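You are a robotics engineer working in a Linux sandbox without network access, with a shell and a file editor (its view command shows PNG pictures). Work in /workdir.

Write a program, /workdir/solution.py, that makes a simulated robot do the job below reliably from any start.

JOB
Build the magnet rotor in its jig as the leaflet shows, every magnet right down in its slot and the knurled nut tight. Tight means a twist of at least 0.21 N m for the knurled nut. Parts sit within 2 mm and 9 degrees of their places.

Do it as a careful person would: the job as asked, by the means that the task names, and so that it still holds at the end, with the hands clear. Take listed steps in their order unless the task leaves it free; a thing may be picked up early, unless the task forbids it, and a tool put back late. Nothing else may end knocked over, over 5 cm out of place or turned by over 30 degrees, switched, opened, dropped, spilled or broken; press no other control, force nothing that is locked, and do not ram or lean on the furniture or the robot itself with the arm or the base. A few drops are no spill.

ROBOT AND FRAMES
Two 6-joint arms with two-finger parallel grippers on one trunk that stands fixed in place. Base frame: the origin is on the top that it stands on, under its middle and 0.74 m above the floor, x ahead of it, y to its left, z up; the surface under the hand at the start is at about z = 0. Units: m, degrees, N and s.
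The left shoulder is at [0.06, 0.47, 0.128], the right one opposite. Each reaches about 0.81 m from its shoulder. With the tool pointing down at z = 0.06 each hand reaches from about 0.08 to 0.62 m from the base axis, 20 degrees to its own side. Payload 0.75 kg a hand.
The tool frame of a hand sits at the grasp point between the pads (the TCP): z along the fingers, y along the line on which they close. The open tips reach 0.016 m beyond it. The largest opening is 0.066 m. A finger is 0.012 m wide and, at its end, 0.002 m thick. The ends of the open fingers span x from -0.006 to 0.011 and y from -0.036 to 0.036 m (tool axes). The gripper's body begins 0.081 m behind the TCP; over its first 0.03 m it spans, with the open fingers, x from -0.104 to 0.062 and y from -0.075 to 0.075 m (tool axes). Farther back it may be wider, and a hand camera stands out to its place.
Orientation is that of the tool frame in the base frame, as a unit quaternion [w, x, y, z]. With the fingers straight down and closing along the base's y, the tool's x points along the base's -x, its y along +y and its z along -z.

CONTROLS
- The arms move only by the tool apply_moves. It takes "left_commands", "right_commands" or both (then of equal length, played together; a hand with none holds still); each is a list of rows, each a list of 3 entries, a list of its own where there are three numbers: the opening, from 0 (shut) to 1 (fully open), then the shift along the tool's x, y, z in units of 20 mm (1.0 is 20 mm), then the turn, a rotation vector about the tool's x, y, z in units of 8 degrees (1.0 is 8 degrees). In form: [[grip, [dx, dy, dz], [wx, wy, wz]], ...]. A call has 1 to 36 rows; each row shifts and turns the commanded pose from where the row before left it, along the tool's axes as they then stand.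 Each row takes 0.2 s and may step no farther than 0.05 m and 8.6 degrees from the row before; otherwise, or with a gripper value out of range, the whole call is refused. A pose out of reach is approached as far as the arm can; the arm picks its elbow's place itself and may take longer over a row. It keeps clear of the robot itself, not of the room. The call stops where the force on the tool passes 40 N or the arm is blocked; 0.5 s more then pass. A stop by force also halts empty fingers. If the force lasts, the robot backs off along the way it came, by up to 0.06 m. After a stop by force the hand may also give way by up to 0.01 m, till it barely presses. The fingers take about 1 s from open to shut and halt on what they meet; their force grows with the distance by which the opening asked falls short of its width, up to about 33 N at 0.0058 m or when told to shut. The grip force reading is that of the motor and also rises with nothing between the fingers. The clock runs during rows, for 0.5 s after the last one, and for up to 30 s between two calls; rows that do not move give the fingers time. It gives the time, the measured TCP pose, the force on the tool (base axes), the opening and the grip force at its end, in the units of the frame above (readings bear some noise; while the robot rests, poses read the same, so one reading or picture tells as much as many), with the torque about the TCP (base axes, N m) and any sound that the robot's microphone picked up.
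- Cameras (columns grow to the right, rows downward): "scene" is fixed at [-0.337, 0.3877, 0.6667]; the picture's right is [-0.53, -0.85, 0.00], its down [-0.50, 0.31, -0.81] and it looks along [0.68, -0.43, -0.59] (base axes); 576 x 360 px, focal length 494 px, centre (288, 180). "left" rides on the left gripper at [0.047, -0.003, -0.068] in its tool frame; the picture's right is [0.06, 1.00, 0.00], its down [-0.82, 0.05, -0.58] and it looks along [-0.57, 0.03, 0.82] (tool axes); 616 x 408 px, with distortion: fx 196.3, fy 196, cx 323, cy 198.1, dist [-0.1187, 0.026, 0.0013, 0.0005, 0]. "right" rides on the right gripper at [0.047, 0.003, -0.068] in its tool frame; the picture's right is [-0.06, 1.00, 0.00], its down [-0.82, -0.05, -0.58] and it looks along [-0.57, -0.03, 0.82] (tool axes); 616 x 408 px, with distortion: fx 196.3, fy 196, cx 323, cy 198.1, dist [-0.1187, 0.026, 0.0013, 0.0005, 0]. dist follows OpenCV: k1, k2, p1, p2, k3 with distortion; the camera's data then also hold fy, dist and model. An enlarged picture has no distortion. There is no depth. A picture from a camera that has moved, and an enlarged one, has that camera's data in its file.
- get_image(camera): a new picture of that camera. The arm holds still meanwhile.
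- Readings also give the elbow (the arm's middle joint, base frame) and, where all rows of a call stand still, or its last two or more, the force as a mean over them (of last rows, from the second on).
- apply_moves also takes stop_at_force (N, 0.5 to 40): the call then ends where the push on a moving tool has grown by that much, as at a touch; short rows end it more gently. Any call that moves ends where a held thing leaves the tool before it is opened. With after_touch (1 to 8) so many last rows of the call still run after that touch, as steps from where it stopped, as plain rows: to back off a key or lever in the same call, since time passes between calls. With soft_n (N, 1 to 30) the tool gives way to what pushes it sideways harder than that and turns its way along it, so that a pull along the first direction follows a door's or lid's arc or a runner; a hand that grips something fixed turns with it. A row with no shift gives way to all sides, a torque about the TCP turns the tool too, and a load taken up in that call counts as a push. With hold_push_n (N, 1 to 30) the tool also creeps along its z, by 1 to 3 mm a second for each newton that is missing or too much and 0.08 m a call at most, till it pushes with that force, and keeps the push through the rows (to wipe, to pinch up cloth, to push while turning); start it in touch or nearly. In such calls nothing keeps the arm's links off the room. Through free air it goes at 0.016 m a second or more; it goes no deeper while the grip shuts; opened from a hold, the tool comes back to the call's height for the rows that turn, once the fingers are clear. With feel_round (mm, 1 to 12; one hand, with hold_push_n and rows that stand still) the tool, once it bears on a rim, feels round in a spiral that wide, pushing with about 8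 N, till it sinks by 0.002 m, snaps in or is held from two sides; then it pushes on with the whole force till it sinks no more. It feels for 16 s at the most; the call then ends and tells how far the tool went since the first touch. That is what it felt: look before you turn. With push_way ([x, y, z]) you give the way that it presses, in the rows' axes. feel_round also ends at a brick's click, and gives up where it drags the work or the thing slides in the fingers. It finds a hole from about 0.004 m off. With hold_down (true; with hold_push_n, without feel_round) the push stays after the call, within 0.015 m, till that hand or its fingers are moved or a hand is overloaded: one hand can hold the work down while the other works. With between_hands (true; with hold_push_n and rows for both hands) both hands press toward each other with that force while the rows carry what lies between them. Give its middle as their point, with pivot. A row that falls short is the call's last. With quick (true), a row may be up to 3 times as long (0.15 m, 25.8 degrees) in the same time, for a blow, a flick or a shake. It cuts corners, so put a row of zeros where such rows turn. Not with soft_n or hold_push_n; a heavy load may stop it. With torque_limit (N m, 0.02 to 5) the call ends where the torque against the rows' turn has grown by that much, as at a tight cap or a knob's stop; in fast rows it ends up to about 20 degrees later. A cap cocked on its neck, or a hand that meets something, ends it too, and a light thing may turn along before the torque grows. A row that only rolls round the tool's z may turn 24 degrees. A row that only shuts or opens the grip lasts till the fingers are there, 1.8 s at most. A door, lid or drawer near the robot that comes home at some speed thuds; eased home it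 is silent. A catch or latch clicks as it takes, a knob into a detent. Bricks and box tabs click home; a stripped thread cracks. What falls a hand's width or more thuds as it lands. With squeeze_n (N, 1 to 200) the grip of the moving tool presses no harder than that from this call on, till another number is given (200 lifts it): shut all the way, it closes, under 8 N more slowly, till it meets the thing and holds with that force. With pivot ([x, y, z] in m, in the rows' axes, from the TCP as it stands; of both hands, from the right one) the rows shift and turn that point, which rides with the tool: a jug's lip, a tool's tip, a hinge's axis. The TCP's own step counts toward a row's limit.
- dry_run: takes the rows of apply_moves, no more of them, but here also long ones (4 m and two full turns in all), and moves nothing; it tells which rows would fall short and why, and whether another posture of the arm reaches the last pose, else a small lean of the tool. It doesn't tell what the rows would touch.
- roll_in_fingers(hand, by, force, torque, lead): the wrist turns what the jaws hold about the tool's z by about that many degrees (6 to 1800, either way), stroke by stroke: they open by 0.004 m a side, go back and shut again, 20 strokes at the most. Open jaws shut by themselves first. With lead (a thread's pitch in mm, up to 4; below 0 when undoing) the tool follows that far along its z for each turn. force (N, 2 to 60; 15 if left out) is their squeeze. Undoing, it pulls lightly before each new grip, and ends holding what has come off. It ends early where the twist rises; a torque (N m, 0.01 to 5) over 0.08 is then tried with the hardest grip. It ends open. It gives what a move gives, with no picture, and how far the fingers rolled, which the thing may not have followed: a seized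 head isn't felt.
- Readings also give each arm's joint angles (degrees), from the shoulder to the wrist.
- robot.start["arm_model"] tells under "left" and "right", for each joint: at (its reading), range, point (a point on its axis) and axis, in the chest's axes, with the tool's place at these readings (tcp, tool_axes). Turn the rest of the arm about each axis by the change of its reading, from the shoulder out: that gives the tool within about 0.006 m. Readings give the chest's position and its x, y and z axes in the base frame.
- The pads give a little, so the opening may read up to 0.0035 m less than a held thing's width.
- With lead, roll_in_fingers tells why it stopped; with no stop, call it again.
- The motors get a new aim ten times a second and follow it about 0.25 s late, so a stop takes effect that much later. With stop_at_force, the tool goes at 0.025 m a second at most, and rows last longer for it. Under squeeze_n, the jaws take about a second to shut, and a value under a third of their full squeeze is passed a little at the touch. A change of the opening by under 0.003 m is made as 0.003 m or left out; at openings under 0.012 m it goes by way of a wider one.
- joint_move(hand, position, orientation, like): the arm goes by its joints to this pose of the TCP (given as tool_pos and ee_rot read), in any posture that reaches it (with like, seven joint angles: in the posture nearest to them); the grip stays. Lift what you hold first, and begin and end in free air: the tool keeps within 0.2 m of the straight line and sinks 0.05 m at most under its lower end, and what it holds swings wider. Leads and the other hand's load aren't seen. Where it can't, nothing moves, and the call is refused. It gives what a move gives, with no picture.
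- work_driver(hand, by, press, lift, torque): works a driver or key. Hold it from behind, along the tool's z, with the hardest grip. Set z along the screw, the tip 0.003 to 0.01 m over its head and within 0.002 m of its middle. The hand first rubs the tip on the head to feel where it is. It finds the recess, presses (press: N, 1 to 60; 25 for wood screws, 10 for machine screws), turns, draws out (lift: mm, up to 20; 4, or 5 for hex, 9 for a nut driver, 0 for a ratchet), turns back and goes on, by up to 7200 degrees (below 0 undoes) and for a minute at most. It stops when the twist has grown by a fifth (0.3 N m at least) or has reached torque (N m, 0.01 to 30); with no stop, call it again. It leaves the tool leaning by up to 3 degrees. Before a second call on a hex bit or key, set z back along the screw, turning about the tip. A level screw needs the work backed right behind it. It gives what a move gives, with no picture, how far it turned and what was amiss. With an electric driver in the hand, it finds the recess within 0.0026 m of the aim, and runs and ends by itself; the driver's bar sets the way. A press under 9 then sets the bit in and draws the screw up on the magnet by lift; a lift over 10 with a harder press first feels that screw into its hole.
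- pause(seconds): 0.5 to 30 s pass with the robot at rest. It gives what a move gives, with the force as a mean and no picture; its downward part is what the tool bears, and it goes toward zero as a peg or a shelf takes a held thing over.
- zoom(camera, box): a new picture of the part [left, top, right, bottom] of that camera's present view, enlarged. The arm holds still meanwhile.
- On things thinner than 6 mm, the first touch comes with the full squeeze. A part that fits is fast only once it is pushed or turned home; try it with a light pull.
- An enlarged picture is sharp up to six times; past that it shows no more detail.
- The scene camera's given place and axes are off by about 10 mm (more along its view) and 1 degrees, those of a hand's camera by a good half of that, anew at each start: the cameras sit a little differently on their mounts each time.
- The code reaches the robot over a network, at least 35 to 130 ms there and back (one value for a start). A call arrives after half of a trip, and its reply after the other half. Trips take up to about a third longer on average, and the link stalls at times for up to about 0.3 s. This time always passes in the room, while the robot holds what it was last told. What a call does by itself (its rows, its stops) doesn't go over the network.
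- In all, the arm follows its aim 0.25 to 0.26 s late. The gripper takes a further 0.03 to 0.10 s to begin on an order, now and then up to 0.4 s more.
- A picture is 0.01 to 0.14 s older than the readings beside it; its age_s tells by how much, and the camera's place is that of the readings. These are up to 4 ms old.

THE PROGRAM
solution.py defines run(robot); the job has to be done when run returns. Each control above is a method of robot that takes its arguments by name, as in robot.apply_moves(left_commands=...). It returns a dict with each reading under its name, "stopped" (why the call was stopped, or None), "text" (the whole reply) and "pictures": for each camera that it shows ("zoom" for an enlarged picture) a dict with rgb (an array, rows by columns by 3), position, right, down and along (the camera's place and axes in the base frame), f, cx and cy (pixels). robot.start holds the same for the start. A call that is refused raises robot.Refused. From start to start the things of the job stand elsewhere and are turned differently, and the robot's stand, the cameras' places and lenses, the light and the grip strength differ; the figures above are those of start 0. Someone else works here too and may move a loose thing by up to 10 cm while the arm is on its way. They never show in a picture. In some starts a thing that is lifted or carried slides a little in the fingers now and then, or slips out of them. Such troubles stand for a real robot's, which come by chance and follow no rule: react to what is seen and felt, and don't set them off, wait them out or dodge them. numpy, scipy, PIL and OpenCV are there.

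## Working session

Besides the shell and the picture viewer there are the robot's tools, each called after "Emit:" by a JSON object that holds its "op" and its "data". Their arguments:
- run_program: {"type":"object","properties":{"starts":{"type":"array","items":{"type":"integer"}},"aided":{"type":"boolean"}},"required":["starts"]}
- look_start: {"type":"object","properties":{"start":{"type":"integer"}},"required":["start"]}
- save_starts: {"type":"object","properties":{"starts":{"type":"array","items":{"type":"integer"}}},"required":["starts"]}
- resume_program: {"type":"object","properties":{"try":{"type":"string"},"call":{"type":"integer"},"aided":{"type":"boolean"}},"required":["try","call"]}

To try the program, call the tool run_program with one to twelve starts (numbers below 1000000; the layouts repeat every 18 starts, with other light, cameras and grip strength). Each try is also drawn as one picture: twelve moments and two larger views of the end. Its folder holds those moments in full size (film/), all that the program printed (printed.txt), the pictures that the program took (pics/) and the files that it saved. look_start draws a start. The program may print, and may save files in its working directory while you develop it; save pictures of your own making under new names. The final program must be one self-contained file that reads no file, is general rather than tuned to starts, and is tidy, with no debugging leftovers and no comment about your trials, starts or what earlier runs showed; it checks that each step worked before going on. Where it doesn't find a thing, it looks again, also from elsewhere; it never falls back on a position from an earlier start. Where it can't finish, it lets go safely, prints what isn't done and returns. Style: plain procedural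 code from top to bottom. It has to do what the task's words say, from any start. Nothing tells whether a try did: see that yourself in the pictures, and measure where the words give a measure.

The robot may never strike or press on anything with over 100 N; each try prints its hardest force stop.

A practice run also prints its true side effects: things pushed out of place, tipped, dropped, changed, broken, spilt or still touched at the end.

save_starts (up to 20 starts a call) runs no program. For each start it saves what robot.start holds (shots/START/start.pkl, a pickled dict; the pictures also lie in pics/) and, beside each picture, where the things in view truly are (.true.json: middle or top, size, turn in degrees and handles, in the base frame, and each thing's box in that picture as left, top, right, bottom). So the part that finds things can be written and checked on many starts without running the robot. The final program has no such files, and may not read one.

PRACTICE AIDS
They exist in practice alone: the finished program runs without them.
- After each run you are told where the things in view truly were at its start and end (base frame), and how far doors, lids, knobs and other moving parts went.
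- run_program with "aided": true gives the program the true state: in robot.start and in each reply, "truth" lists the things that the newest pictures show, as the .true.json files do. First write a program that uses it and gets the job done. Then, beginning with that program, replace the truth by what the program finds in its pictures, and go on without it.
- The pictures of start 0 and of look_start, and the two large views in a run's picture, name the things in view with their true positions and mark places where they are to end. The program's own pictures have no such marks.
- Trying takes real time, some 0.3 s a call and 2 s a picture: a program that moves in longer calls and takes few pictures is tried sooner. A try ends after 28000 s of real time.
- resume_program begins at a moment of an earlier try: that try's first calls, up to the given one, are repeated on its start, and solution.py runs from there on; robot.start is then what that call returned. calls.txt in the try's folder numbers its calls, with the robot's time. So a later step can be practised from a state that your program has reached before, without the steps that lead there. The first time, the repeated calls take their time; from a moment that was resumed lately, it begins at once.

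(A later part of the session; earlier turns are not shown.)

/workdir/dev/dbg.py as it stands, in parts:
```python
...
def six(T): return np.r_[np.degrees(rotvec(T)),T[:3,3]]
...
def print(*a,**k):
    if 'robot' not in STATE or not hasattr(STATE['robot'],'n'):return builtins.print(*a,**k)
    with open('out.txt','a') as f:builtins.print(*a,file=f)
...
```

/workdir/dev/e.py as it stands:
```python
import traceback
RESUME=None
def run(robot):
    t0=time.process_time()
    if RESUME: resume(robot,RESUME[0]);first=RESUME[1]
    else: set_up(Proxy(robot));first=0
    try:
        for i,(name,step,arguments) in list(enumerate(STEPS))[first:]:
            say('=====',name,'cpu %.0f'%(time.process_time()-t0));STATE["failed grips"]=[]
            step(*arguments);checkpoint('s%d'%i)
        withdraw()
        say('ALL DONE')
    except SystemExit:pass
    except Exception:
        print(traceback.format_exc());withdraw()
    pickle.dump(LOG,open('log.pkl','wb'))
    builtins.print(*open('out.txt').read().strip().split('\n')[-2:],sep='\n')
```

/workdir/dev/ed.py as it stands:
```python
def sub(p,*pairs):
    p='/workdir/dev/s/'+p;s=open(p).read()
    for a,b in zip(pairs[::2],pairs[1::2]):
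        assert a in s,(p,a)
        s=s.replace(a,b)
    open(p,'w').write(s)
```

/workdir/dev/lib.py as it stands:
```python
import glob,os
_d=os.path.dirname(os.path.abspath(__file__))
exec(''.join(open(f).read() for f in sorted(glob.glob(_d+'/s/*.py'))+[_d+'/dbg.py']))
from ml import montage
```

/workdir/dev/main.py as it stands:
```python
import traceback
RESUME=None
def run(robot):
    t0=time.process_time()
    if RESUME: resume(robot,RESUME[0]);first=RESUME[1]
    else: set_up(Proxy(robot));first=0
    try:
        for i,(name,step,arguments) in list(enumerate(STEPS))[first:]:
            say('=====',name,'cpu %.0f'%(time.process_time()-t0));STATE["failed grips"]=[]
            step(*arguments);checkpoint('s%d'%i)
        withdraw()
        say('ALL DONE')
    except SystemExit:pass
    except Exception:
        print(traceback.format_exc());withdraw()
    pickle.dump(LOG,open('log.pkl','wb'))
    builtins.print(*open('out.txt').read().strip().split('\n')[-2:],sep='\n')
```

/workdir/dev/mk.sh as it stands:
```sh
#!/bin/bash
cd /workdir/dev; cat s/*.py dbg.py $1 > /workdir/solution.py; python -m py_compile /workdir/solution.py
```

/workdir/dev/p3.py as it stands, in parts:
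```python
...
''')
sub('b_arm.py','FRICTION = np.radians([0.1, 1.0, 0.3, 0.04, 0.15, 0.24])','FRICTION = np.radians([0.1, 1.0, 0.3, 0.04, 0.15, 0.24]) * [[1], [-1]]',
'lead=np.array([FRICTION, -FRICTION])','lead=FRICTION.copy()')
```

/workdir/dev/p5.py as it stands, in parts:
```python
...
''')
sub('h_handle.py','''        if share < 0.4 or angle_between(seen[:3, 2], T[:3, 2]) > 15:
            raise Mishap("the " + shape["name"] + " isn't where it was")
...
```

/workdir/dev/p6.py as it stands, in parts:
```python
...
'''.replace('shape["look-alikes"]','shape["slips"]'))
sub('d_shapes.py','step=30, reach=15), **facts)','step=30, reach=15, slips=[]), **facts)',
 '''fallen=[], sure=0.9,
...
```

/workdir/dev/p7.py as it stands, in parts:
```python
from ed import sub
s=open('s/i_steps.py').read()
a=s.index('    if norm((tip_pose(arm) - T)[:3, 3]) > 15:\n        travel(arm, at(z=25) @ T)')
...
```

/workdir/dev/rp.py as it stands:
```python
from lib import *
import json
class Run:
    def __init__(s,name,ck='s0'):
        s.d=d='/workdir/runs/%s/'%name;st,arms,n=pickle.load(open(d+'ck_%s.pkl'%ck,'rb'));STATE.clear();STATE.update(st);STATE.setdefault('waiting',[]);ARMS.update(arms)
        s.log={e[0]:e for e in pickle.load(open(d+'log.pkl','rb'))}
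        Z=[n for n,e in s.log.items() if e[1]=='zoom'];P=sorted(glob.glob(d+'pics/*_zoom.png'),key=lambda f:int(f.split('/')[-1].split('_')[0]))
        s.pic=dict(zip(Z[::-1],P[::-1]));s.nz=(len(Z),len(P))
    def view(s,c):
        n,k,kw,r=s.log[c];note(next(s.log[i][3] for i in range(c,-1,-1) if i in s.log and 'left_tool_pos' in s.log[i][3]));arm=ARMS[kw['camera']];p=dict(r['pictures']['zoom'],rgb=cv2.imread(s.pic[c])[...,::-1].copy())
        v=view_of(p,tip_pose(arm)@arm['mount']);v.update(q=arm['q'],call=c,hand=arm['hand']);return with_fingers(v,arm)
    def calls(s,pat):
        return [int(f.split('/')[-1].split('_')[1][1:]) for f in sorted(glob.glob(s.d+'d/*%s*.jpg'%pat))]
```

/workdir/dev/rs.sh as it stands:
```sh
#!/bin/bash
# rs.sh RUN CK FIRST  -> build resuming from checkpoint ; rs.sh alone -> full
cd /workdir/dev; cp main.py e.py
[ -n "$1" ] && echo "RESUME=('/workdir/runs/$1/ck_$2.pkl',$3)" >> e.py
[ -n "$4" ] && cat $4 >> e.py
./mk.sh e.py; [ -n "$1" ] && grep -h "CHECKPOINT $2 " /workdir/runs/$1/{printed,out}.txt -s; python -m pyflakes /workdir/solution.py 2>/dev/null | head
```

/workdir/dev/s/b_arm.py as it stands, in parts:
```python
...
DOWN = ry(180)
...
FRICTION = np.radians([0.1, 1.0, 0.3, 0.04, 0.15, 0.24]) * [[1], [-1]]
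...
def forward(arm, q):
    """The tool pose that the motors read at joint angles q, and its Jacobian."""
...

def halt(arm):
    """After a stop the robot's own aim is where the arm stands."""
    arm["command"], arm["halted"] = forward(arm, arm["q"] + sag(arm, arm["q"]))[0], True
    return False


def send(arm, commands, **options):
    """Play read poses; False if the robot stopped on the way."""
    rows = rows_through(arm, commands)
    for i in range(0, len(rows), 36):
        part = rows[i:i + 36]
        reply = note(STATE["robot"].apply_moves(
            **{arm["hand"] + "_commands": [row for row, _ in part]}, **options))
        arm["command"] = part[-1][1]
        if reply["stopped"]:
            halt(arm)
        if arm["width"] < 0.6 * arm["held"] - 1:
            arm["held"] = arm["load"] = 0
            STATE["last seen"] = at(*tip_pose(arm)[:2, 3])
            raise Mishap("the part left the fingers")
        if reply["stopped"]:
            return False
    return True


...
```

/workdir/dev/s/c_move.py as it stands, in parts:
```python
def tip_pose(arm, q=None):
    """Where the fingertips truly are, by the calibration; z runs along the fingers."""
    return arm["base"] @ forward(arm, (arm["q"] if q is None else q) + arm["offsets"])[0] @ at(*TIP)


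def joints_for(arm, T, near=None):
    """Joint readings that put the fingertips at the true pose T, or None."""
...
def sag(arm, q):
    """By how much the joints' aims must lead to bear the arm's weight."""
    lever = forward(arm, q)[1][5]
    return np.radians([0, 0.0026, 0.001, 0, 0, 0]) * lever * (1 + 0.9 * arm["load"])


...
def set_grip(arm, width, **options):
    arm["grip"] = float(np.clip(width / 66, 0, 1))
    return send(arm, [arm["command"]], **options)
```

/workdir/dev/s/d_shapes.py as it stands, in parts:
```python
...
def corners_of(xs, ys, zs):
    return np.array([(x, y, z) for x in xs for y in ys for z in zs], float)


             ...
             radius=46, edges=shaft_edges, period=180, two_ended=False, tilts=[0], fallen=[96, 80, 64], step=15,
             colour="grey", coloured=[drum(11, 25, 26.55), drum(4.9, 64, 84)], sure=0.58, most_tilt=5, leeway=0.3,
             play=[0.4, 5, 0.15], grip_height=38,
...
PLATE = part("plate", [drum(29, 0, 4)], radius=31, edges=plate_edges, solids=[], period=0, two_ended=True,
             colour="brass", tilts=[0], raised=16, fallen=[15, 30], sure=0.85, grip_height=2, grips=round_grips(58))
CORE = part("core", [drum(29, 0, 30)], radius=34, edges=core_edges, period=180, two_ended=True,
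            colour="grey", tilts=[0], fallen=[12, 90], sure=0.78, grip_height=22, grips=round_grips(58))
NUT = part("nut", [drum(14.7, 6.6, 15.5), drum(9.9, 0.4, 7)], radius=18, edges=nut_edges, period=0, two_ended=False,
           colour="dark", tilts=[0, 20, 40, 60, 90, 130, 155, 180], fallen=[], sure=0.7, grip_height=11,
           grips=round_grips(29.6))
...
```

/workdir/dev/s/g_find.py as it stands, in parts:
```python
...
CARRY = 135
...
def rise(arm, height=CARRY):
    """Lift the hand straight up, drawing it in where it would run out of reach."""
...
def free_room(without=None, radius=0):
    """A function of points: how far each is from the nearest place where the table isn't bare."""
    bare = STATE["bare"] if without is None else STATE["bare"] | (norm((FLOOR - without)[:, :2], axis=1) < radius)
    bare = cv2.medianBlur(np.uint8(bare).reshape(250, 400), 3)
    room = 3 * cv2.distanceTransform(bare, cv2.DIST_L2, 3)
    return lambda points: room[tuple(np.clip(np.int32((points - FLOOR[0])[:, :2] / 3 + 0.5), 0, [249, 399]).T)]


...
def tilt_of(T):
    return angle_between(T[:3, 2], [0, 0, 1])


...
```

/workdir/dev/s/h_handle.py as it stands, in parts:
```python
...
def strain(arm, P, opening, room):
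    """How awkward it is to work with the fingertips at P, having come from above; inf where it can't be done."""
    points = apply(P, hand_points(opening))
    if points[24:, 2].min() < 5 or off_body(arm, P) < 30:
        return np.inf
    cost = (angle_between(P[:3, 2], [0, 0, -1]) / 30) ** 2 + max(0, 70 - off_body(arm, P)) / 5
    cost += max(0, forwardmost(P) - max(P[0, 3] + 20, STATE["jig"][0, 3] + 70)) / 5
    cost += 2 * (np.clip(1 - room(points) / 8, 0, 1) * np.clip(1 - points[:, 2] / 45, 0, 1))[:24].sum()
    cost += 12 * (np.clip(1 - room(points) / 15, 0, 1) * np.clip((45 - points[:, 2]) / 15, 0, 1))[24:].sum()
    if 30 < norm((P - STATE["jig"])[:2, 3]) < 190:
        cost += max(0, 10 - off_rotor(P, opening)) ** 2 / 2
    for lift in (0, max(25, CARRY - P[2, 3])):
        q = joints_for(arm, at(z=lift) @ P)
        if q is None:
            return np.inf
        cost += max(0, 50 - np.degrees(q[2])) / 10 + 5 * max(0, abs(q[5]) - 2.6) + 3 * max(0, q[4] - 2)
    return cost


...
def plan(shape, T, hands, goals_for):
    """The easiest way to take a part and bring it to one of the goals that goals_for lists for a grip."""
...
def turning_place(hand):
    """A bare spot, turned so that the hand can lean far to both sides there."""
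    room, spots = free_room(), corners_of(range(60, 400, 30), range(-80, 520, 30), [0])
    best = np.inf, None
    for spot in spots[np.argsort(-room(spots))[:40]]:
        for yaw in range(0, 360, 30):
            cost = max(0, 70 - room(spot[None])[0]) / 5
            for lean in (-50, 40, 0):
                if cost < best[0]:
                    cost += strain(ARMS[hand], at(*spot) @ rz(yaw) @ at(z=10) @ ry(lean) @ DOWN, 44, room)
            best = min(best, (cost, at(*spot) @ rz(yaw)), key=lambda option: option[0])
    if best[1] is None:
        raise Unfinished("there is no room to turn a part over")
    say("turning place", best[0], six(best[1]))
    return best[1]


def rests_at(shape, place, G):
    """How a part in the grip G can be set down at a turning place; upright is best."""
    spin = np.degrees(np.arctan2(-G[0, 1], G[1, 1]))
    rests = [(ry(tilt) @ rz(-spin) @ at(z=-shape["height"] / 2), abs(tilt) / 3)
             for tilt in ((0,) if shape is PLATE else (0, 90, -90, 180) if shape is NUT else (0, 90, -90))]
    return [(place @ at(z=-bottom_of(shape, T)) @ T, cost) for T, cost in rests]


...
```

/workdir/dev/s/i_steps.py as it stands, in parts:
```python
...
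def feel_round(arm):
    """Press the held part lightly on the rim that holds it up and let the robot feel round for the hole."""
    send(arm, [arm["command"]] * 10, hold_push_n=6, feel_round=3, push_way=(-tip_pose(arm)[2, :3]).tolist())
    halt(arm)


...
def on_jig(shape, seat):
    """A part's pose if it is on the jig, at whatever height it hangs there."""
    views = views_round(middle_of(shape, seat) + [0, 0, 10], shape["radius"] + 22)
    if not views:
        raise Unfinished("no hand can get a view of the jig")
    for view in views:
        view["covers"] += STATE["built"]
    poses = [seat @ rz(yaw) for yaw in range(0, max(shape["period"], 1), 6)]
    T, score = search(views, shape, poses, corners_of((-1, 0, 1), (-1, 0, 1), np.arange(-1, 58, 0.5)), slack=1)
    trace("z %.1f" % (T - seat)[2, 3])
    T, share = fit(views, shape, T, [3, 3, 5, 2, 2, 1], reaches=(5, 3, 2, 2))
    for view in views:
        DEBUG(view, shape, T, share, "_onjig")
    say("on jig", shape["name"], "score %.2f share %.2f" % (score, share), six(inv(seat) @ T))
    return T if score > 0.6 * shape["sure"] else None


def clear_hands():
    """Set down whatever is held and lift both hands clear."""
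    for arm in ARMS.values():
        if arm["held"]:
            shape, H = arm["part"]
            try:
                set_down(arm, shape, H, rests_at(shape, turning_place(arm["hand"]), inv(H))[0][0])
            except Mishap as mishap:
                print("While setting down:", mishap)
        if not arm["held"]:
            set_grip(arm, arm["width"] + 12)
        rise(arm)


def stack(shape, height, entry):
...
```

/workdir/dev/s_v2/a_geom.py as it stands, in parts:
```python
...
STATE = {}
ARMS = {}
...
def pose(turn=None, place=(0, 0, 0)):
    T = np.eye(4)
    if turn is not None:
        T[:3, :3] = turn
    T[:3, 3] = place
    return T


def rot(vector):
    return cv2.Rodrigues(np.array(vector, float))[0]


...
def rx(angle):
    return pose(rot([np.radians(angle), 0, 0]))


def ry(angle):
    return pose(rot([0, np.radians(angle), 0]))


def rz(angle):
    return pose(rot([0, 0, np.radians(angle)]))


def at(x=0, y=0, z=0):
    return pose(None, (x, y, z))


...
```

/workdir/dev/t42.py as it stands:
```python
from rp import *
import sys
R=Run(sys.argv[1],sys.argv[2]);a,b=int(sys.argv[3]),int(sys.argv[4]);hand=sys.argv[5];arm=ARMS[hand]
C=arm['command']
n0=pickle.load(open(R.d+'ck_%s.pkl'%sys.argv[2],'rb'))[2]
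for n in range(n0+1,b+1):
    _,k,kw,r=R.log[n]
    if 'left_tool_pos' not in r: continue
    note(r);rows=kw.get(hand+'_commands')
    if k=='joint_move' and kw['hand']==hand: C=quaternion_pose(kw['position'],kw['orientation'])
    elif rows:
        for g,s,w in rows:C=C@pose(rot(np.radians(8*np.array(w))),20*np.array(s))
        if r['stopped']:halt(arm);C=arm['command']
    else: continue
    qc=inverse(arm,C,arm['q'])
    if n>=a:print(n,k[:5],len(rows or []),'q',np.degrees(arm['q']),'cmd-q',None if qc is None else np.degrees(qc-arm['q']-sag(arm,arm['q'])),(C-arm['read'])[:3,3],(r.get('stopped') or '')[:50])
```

```bash
cd /workdir/dev; python t42.py 052_start239 s0 100 385 left | sed 's/  */ /g' | awk '$3>6 || $2=="joint"' | cut -c1-170
```

```text
100 apply 12 q [-37.93 -19.89 127.29 30.32 80.41 -89.64] cmd-q [ -0.36 0.71 0.35 0.56 -0.14 -0.13] [ 1.03 0.48 -0.06] 
102 apply 30 q [ 55.19 -10.27 130.93 -38.60 87.87 -111.71] cmd-q [ 0.17 -0.25 0.39 -0.33 -0.01 -0.08] [ -0.02 0.57 2.40] 
105 apply 36 q [ 25.91 -14.82 123.96 -21.66 79.58 33.59] cmd-q [ -0.26 -0.68 -0.29 -0.03 -0.26 0.23] [ 2.85 -0.12 7.85] 
106 apply 14 q [ 15.11 -17.55 123.88 -15.14 74.90 91.62] cmd-q [ -0.13 -0.71 0.08 0.01 -0.28 0.34] [ 1.18 0.19 7.01] 
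111 apply 7 q [ 11.68 -8.72 134.45 -17.77 56.24 94.41] cmd-q [ -0.19 0.62 0.43 -0.41 -0.38 0.25] [ 0.53 1.65 -0.35] 
118 apply 33 q [ 57.34 15.65 85.21 9.29 68.18 -34.92] cmd-q [ 0.34 1.08 -0.80 -0.08 0.26 0.10] [ -0.16 -4.57 7.60] 
142 apply 8 q [ 60.96 -6.96 110.71 -0.69 47.74 -27.31] cmd-q [ 0.31 -0.60 0.30 -0.51 -0.39 0.43] [ -0.99 -0.19 13.21] 
144 apply 22 q [ 80.52 12.88 86.78 -29.60 79.29 87.38] cmd-q [ 0.20 0.95 -0.32 -0.31 0.25 0.39] [ -0.22 -1.85 5.05] 
146 apply 13 q [ 54.66 4.61 104.13 -25.83 87.48 106.16] cmd-q [ -0.12 -0.94 0.31 -0.10 0.19 0.43] [ -0.40 2.27 9.77] 
148 apply 27 q [-13.02 -30.90 145.61 51.20 61.36 142.62] cmd-q [ -0.24 -0.29 0.46 0.82 -0.21 -0.13] [ 1.11 -0.15 4.00] 
151 apply 36 q [ 15.84 -8.12 115.62 16.22 72.60 4.30] cmd-q [ 0.16 0.85 -0.58 -0.11 0.37 -0.12] [ 2.55 -1.35 4.02] 
152 apply 17 q [ 28.86 -1.77 107.12 0.37 76.80 -59.86] cmd-q [ 0.21 0.80 -0.34 -0.11 0.05 -0.25] [ 2.03 -2.06 3.45] 
164 apply 13 q [ 61.02 25.37 68.74 0.78 87.84 -28.36] cmd-q [ 0.12 0.96 -0.49 0.06 0.07 -0.02] [ 0.24 -2.87 6.32] 
184 apply 11 q [ 61.09 -6.08 112.39 -1.08 45.40 -26.79] cmd-q [ -0.09 -0.83 0.47 -0.19 -0.49 0.05] [ 0.64 1.02 13.83] 
186 apply 22 q [ 80.71 13.17 88.71 -30.12 77.37 88.89] cmd-q [ 0.04 0.98 -0.50 -0.08 0.29 0.11] [ 0.45 -2.22 5.39] 
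188 apply 16 q [ 73.25 19.12 91.63 11.73 114.93 119.79] cmd-q [ -0.14 0.62 0.13 0.28 0.50 0.04] [ -0.32 1.03 2.16] 
190 apply 24 q [135.72 0.03 117.68 -28.07 99.13 52.35] cmd-q [ 0.16 -1.24 0.36 -0.45 -0.25 -0.15] [ 0.89 -0.30 6.41] 
193 apply 17 q [ 88.69 -25.03 128.93 0.58 77.41 -38.50] cmd-q [ -0.23 -0.60 0.31 0.37 -0.17 -0.35] [ -0.42 0.01 4.22] 
205 apply 16 q [ 60.78 24.82 68.83 0.61 87.61 -13.61] cmd-q [ -0.10 0.81 -0.97 -0.12 0.50 0.12] [ 2.41 -1.80 10.09] 
223 apply 10 q [ 60.13 -7.85 111.22 -0.27 48.13 16.32] cmd-q [ -0.00 -0.59 0.26 -0.30 -0.30 0.70] [ 0.45 0.82 13.01] 
225 apply 25 q [ 53.07 40.46 35.08 13.78 114.79 -121.71] cmd-q [ -0.07 0.82 -0.17 0.14 0.13 0.03] [ 0.02 0.27 6.03] 
227 apply 19 q [ 36.40 -43.70 127.36 0.35 97.13 -52.61] cmd-q [ -0.21 -0.45 0.48 -0.08 0.02 0.18] [ -1.03 1.71 0.85] 
250 apply 25 q [108.24 -22.73 140.79 -73.92 63.40 -71.78] cmd-q [ -0.19 -0.55 0.26 -0.20 -0.24 -0.46] [ 0.92 0.72 6.12] 
348 apply 25 q [ 37.89 -43.83 127.35 0.28 96.84 -50.81] cmd-q [ -1.75 -0.33 -0.10 0.42 0.52 -1.65] [ 0.14 3.09 3.60] 
351 apply 26 q [115.67 -28.61 130.61 -60.21 75.74 -87.52] cmd-q [ -0.02 -1.57 0.80 -0.72 -0.46 -0.50] [ 2.69 3.50 7.92] 
380 apply 26 q [ 39.74 -43.94 127.23 -0.32 97.79 -48.53] cmd-q [ -3.56 -0.24 0.02 1.00 -0.42 -3.90] [ 3.91 2.78 2.73] 
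383 apply 25 q [108.64 -21.29 140.30 -73.11 64.11 -71.89] cmd-q [ -0.62 -1.99 0.76 -1.02 -1.00 -0.36] [ 2.94 1.81 11.21] 
```

```bash
cd /workdir/dev; cat > t43.py <<'EOF'
from rp import *
import sys
R=Run('052_start239','s0')
np.set_printoptions(formatter={'float':'{:7.3f}'.format})
for n in (250,348,351,380):
    rows=R.log[n][2]['left_commands'];a=np.array([r[1]+r[2] for r in rows])
    print(n,abs(a).max(0),'norms',norm(a[:,:3],axis=1).max(),norm(a[:,3:],axis=1).max())
print(np.array([r[1]+r[2] for r in R.log[348][2]['left_commands']]))
print([n for n in range(250,349) if 'left_commands' in R.log[n][2]])
print([(n,R.log[n][3]['stopped'][:60]) for n in range(250,500) if R.log[n][3].get('stopped')])
EOF
python t43.py; grep -n "post\|felt" ../runs/052_start239/out.txt | cut -c1-100
```

```text
250 [  0.720   0.440   0.255   0.595   0.435   0.685] norms 0.723671196055225 0.8978585634719981
348 [  0.690   0.465   0.210   0.655   0.420   0.755] norms 0.6912307863514183 0.9602343463967533
351 [  0.655   0.500   0.200   0.555   0.360   0.745] norms 0.6555532015023647 0.9760507158954396
380 [  0.565   0.525   0.185   0.600   0.425   0.740] norms 0.5908045362046572 1.005
[[ -0.330  -0.160  -0.210   0.655  -0.320  -0.625]
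 [ -0.065  -0.275  -0.160   0.385  -0.150  -0.415]
 [ -0.050  -0.285  -0.140   0.380  -0.155  -0.410]
 [ -0.025  -0.355  -0.145   0.450  -0.175  -0.505]
 [ -0.005  -0.365  -0.120   0.455  -0.175  -0.505]
 [  0.060  -0.450  -0.070   0.520  -0.195  -0.595]
 [  0.100  -0.445  -0.040   0.520  -0.200  -0.600]
 [  0.130  -0.465  -0.040   0.520  -0.220  -0.635]
 [  0.165  -0.455  -0.010   0.515  -0.215  -0.640]
 [  0.240  -0.465   0.030   0.515  -0.240  -0.670]
 [  0.280  -0.435   0.055   0.515  -0.235  -0.665]
 [  0.500  -0.445  -0.035   0.400  -0.345  -0.750]
 [  0.545  -0.395  -0.040   0.400  -0.345  -0.755]
 [  0.425  -0.330   0.105   0.425  -0.260  -0.645]
 [  0.460  -0.285   0.105   0.425  -0.260  -0.645]
 [  0.465  -0.230   0.105   0.365  -0.265  -0.590]
 [  0.485  -0.185   0.095   0.365  -0.270  -0.590]
 [  0.460  -0.130   0.080   0.300  -0.260  -0.510]
 [  0.475  -0.095   0.070   0.300  -0.265  -0.515]
 [  0.415  -0.055   0.050   0.235  -0.240  -0.420]
 [  0.420  -0.030   0.040   0.240  -0.245  -0.420]
 [  0.690  -0.010   0.040   0.355  -0.420  -0.660]
 [  0.520   0.045   0.005   0.255  -0.330  -0.475]
 [  0.000   0.000  -0.000  -0.000   0.000   0.000]
 [  0.000   0.000  -0.000  -0.000   0.000   0.000]]
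[250, 348]
[(259, 'stopped in row 10 (right hand): it sank and bears again, or '), (260, 'stopped in row 10 (right hand): it sank and bears again, or '), (328, 'stopped in row 10 (right hand): it sank and bears again, or '), (360, 'stopped in row 10 (right hand): it sank and bears again, or '), (398, 'stopped in row 10 (right hand): it sank and bears again, or '), (399, 'stopped in row 10 (right hand): it sank and bears again, or '), (475, 'stopped in row 10 (right hand): it sank and bears again, or ')]
10:[116 216s] post [-128.05 -46.61 -81.58 144.40 -64.60 206.59]
48:[247 487s] post [128.05 -46.61  81.58 145.56 155.62 203.60]
53:[259 510s] felt [  0.55   2.60  20.86]
55:[260 521s] felt [ -0.08  -0.89  10.84]
75:[328 610s] felt [ -0.78   1.16  12.11]
82:[347 632s] post [132.41 -48.19  76.45 118.14 178.63 258.29]
87:[360 660s] felt [ -0.55   0.68  12.33]
96:[379 682s] post [128.05 -46.61  81.58 145.56 155.62 203.60]
101:[398 721s] felt [ -1.05   3.01  23.77]
103:[399 734s] felt [ -1.95   0.69  12.49]
110:[418 756s] post [128.05 -46.61  81.58 145.56 155.62 203.60]
120:[453 808s] post [128.05 -46.61  81.58 145.56 155.62 203.60]
125:[475 849s] felt [  0.82   1.74  11.58]
132:[494 872s] post [132.41 -48.19  76.45 118.14 178.63 258.29]
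```

```bash
cd /workdir/dev; cat > p8.py <<'EOF'
from ed import sub
sub('b_arm.py','''def halt(arm):
    """After a stop the robot's own aim is where the arm stands."""
    arm["command"], arm["halted"] = forward(arm, arm["q"] + sag(arm, arm["q"]))[0], True
    return False
''','''def halt(*arms):
    """After a stop the robot's own aim is where the arms stand."""
    for arm in arms:
        arm["command"], arm["halted"] = forward(arm, arm["q"] + sag(arm, arm["q"]))[0], True
    return False
''','''        if reply["stopped"]:
            halt(arm)
''','''        if reply["stopped"]:
            halt(*ARMS.values())
''')
sub('i_steps.py','''push_way=(-tip_pose(arm)[2, :3]).tolist())
    halt(arm)''','''push_way=(-tip_pose(arm)[2, :3]).tolist())
    halt(*ARMS.values())''',
'''    return T if score > 0.6 * shape["sure"] else None''','''    return T if score > shape["seated"] else None''',
'''            set_grip(arm, arm["width"] + 12)
        rise(arm)
''','''            set_grip(arm, arm["width"] + 12)
        arm["halted"], arm["lead"] = True, FRICTION.copy()
        rise(arm)
''')
sub('d_shapes.py','sure=0.58, most_tilt=5, leeway=0.3,','sure=0.58, seated=0.33,\n             most_tilt=5, leeway=0.3,',
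'fallen=[15, 30], sure=0.85, grip_height=2,','fallen=[15, 30], sure=0.85, seated=0.88, grip_height=2,',
'sure=0.78, grip_height=22','sure=0.78, seated=0.55, grip_height=22',
'sure=0.7, grip_height=11','sure=0.7, seated=0.5, grip_height=11')
sub('h_handle.py','''    for lift in (0, max(25, CARRY - P[2, 3])):
        q = joints_for(arm, at(z=lift) @ P)
        if q is None:
            return np.inf
        cost += max(0, 50 - np.degrees(q[2])) / 10 + 5 * max(0, abs(q[5]) - 2.6) + 3 * max(0, q[4] - 2)
    return cost
''','''    for T in (P, at(z=max(25, CARRY - P[2, 3])) @ P):
        q = joints_for(arm, T)
        if q is None:
            return np.inf
        cost += max(0, 50 - np.degrees(q[2])) / 10 + 5 * max(0, abs(q[5]) - 2.6) + 3 * max(0, q[4] - 2)
    back = P @ at(z=-55)
    if P[2, 2] > -0.99 and any(joints_for(arm, at(z=lift) @ back, q) is None for lift in (0, max(0, CARRY - back[2, 3]))):
        return np.inf
    return cost
''')
EOF
python p8.py; cat > t44.py <<'EOF'
from rp import *
import time
R=Run('052_start242','s6');STATE['failed grips']=[];STATE['robot']=type('R',(),{'n':0})();say=print
t=time.process_time();place=turning_place('left');print(time.process_time()-t)
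arm=ARMS['left']
P=pose(rot(np.radians([-35.17,30.5,119.03])),[89.18,159.4,12.52])@inv(DOWN)
for z in (0,20,45,55):
    for l in (0,30,60,90):
        B=at(z=l)@P@at(z=-z);q=joints_for(arm,B);print(z,l,None if q is None else np.degrees(q))
print(np.degrees(arm['limits']))
EOF
python t44.py
```

```text
(no output)
```

```bash
cd /workdir/dev; cat out.txt; rm out.txt
```

```text
[0 923s] turning place 36.40750621018583 [  0.00   0.00  60.00 270.00 460.00   0.00]
3.28401303
0 0 [ 96.60  -6.94 154.23 -97.18  16.16 -45.81]
0 30 [ 96.56 -14.18 152.19 -67.26  17.36 -77.12]
0 60 [ 96.52 -20.16 149.38 -47.05  22.11 -98.65]
0 90 [ 96.48 -24.86 145.94 -35.69  28.19 -111.26]
20 0 None
20 30 [ 98.42 -19.80 152.72 -55.13  20.93 -88.58]
20 60 [ 98.37 -25.24 149.45 -40.68  26.74 -104.44]
20 90 [ 98.33 -29.35 145.59 -32.47  33.09 -113.98]
45 0 None
45 30 [101.08 -26.65 152.84 -44.84  26.81 -97.98]
45 60 [101.03 -31.26 149.01 -35.48  33.20 -108.86]
45 90 [100.99 -34.54 144.67 -29.90  39.56 -115.86]
55 0 None
55 30 [102.27 -29.28 152.71 -41.94  29.47 -100.51]
55 60 [102.22 -33.53 148.68 -34.05  35.94 -109.96]
55 90 [102.17 -36.46 144.16 -29.23  42.23 -116.23]
[[-175.00 175.00]
 [-104.00  70.00]
 [  2.00 178.00]
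 [-175.00 175.00]
 [-105.00 126.00]
 [-175.00 175.00]]
```

```bash
cd /workdir/dev; cat > t45.py <<'EOF'
from rp import *
import time,sys
for name in sys.argv[1:]:
    R=Run(name,'s6');STATE['failed grips']=[];hand='left'
    room, spots = free_room(), corners_of(range(60, 400, 30), range(-80, 520, 30), [0])
    out=[];t=time.process_time()
    for rank,spot in enumerate(spots[np.argsort(-room(spots))]):
        if room(spot[None])[0]<35:break
        o=[]
        for yaw in range(0,360,30):
            c=[strain(ARMS[hand], at(*spot) @ rz(yaw) @ at(z=10) @ ry(lean) @ DOWN, 44, room) for lean in (-50,40,0)]
            o.append((sum(c)+max(0, 70 - room(spot[None])[0]) / 5,rank,spot[:2],yaw,np.array(c),room(spot[None])[0]))
        out.append(min(o,key=lambda x:x[0]))
    print(name,len(out),time.process_time()-t,STATE['jig'][:2,3])
    for o in sorted(out,key=lambda x:x[0])[:8]:print('  %.1f'%o[0],*o[1:])
EOF
python t45.py 052_start242 052_start234 052_start236
```

```text
052_start242 121 19.896015478000002 [285.40  51.95]
  13.6 53 [150.00 250.00] 60 [  4.04   9.51   0.00] 71.625
  16.3 109 [180.00 280.00] 60 [  3.66   6.48   0.17] 40.11
  18.5 57 [150.00 220.00] 60 [  6.94  11.57   0.00] 70.0029
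  24.4 95 [180.00 310.00] 60 [  5.95   8.83   5.10] 47.567398
  24.4 102 [180.00 250.00] 60 [  3.56  15.29   0.15] 42.975
  27.1 100 [210.00 340.00] 240 [  9.83   6.90   5.23] 44.2179
  36.4 15 [270.00 460.00] 60 [ 19.57  14.26   2.58] 106.00502
  37.7 56 [150.00 190.00] 150 [ 29.47   8.20   0.00] 71.245804
052_start234 119 17.7747001 [280.41  49.18]
  11.6 66 [150.00 250.00] 60 [  4.96   5.84   0.00] 65.895004
  13.3 65 [150.00 220.00] 60 [  7.85   4.61   0.00] 65.895004
  19.5 113 [180.00 280.00] 60 [  4.52   7.65   0.73] 37.245
  24.5 100 [180.00 310.00] 240 [ 10.26   4.31   4.90] 44.7024
  25.6 94 [210.00 340.00] 240 [  8.89   7.09   5.20] 47.946598
  26.5 114 [180.00 250.00] 240 [ 17.08   2.69   0.20] 37.245
  28.2 86 [270.00 370.00] 210 [ 20.21   4.32   0.00] 51.57
  28.4 64 [150.00 280.00] 210 [ 19.03   5.84   2.69] 65.895004
052_start236 97 14.909860952000002 [236.37  99.76]
  30.0 48 [390.00 400.00] 90 [ 13.93  11.51   1.46] 54.435
  32.9 33 [390.00 430.00] 120 [ 23.87   1.78   6.65] 66.864
  36.7 15 [390.00 460.00] 90 [ 23.75  11.51   1.46] 80.915115
  38.1 34 [360.00 460.00] 120 [ 29.08   1.78   6.65] 66.864
  38.4 65 [390.00 310.00] 240 [ 23.84   4.21   6.65] 51.57
  38.6 3 [390.00 490.00] 270 [ 12.29  24.89   1.46] 107.94302
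  39.4 91 [360.00 430.00] 120 [ 24.61   1.78   6.96] 39.836098
  49.9 64 [390.00 280.00] 60 [  8.71  27.30  10.25] 51.57
```

```bash
cd /workdir/dev; python - <<'EOF'
from ed import sub
sub('h_handle.py','for spot in spots[np.argsort(-room(spots))[:40]]:','for spot in spots[np.argsort(-room(spots))[:(room(spots) > 35).sum()]]:',
'''        cost += max(0, 50 - np.degrees(q[2])) / 10 + 5''','''        cost += max(0, abs(np.degrees(q[2]) - 97) - 47) / 10 + 5''')
EOF
cat > t44.py <<'EOF'
from rp import *
import time,sys
for name in sys.argv[1:]:
    R=Run(name,'s6');STATE['failed grips']=[];say=builtins.print
    import lib;lib.say=lambda *a:builtins.print(*a)
    t=time.process_time();place=turning_place('left');builtins.print(time.process_time()-t)
    T=at(*{'242':(266,339),'234':(261,312)}.get(name[-3:],(244,183)),16)@rx(180)
    for i in range(3):
        cost,arm,T2,G,w,goal=plan(NUT,T,ARMS,lambda G:rests_at(NUT,place,G))
        builtins.print('  %.1f'%cost,arm['hand'],six(T2@G@DOWN),six(goal@G@DOWN),tilt_of(goal),np.degrees(joints_for(arm,T2@G)),np.degrees(joints_for(arm,goal@G)));T=goal
        if tilt_of(T)<5:break
EOF
python t44.py 052_start242 052_start234 052_start236 052_start220 052_start241 | sed 's/  */ /g'
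```

```text
turning place 14.565008752067268 [ 0.00 0.00 60.00 150.00 250.00 0.00]
8.15357712
 36.6 left [-31.30 31.30 85.99 266.00 337.07 4.71] [ 26.12 -45.23 56.00 151.64 252.85 12.65] 90.0 [ -1.99 -0.56 150.82 58.50 48.56 41.26] [ 88.49 21.45 118.60 -23.12 84.95 160.52]
 14.6 left [-20.91 36.22 57.45 150.54 250.93 12.28] [ 26.12 -45.23 56.00 151.15 251.99 8.67] 0.00011459665254114654 [ 31.26 -5.18 154.02 59.59 48.03 43.96] [ 88.58 22.16 118.46 -23.08 84.44 160.80]
turning place 12.629466581854787 [ 0.00 0.00 60.00 150.00 250.00 0.00]
7.860319041999999
 37.5 left [-31.30 31.30 85.99 261.00 310.07 4.71] [ 26.12 -45.23 56.00 151.64 252.85 12.65] 90.0 [ 6.82 -0.69 151.72 61.14 43.60 47.95] [ 89.11 22.49 118.09 -26.50 84.15 165.74]
 11.7 left [-20.91 36.22 57.45 150.54 250.93 12.28] [ 26.12 -45.23 56.00 151.15 251.99 8.67] 0.00011459665254114654 [ 32.48 -4.41 153.93 56.92 46.32 48.62] [ 89.19 23.20 117.95 -26.46 83.66 166.02]
turning place 30.006039341272803 [ 0.00 0.00 90.00 390.00 400.00 0.00]
6.495906962000003
 47.3 left [-51.72 13.86 142.09 245.67 182.04 4.71] [ 39.04 -39.04 83.72 390.00 403.29 12.65] 90.0 [ 73.90 2.02 147.36 -90.43 25.85 -57.31] [ 34.98 26.75 108.72 -40.01 80.98 140.74]
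 23.7 left [-42.89 -42.89 -82.39 390.00 400.54 12.85] [-27.41 27.41 86.94 390.00 398.28 8.14] 0.00011459347208369784 [-17.44 21.55 122.35 54.87 70.52 -147.01] [ -9.17 13.40 124.03 41.62 56.48 49.25]
turning place 25.25511017691744 [ -0.00 -0.00 -90.00 390.00 490.00 0.00]
7.1021172539999995
 43.8 left [ 61.56 -0.00 -169.14 245.93 183.00 4.71] [-39.04 -39.04 -83.72 390.00 486.71 12.65] 90.0 [ 81.59 10.76 133.58 -61.32 46.94 -52.38] [-27.98 23.33 114.79 42.24 75.83 -143.10]
 23.7 left [ 42.89 -42.89 82.39 390.00 489.46 12.85] [ 27.41 27.41 -86.94 390.00 491.72 8.14] 0.00011459665254114654 [ 25.65 24.38 117.53 -51.24 76.16 144.59] [ 18.16 15.59 120.84 -39.98 61.63 -48.45]
turning place 32.50564524377171 [ 0.00 0.00 120.00 390.00 430.00 0.00]
6.612321340000001
 37.9 left [ -0.00 -50.00 0.00 246.30 183.00 5.33] [-41.59 24.01 114.27 391.33 427.69 12.28] 90.0 [ 84.84 14.21 134.90 -68.38 52.98 139.81] [-17.79 7.05 137.06 63.65 44.02 52.54]
 25.6 left [ 51.78 -29.89 111.03 390.35 429.39 12.65] [-41.59 24.01 114.27 390.96 428.33 8.30] 0.00011459665254114654 [ 23.17 33.68 95.58 -25.39 92.68 151.58] [-17.94 7.77 137.23 64.35 43.68 51.37]
```

```bash
cd /workdir/dev; ./rs.sh
```

```text
(no output)
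```

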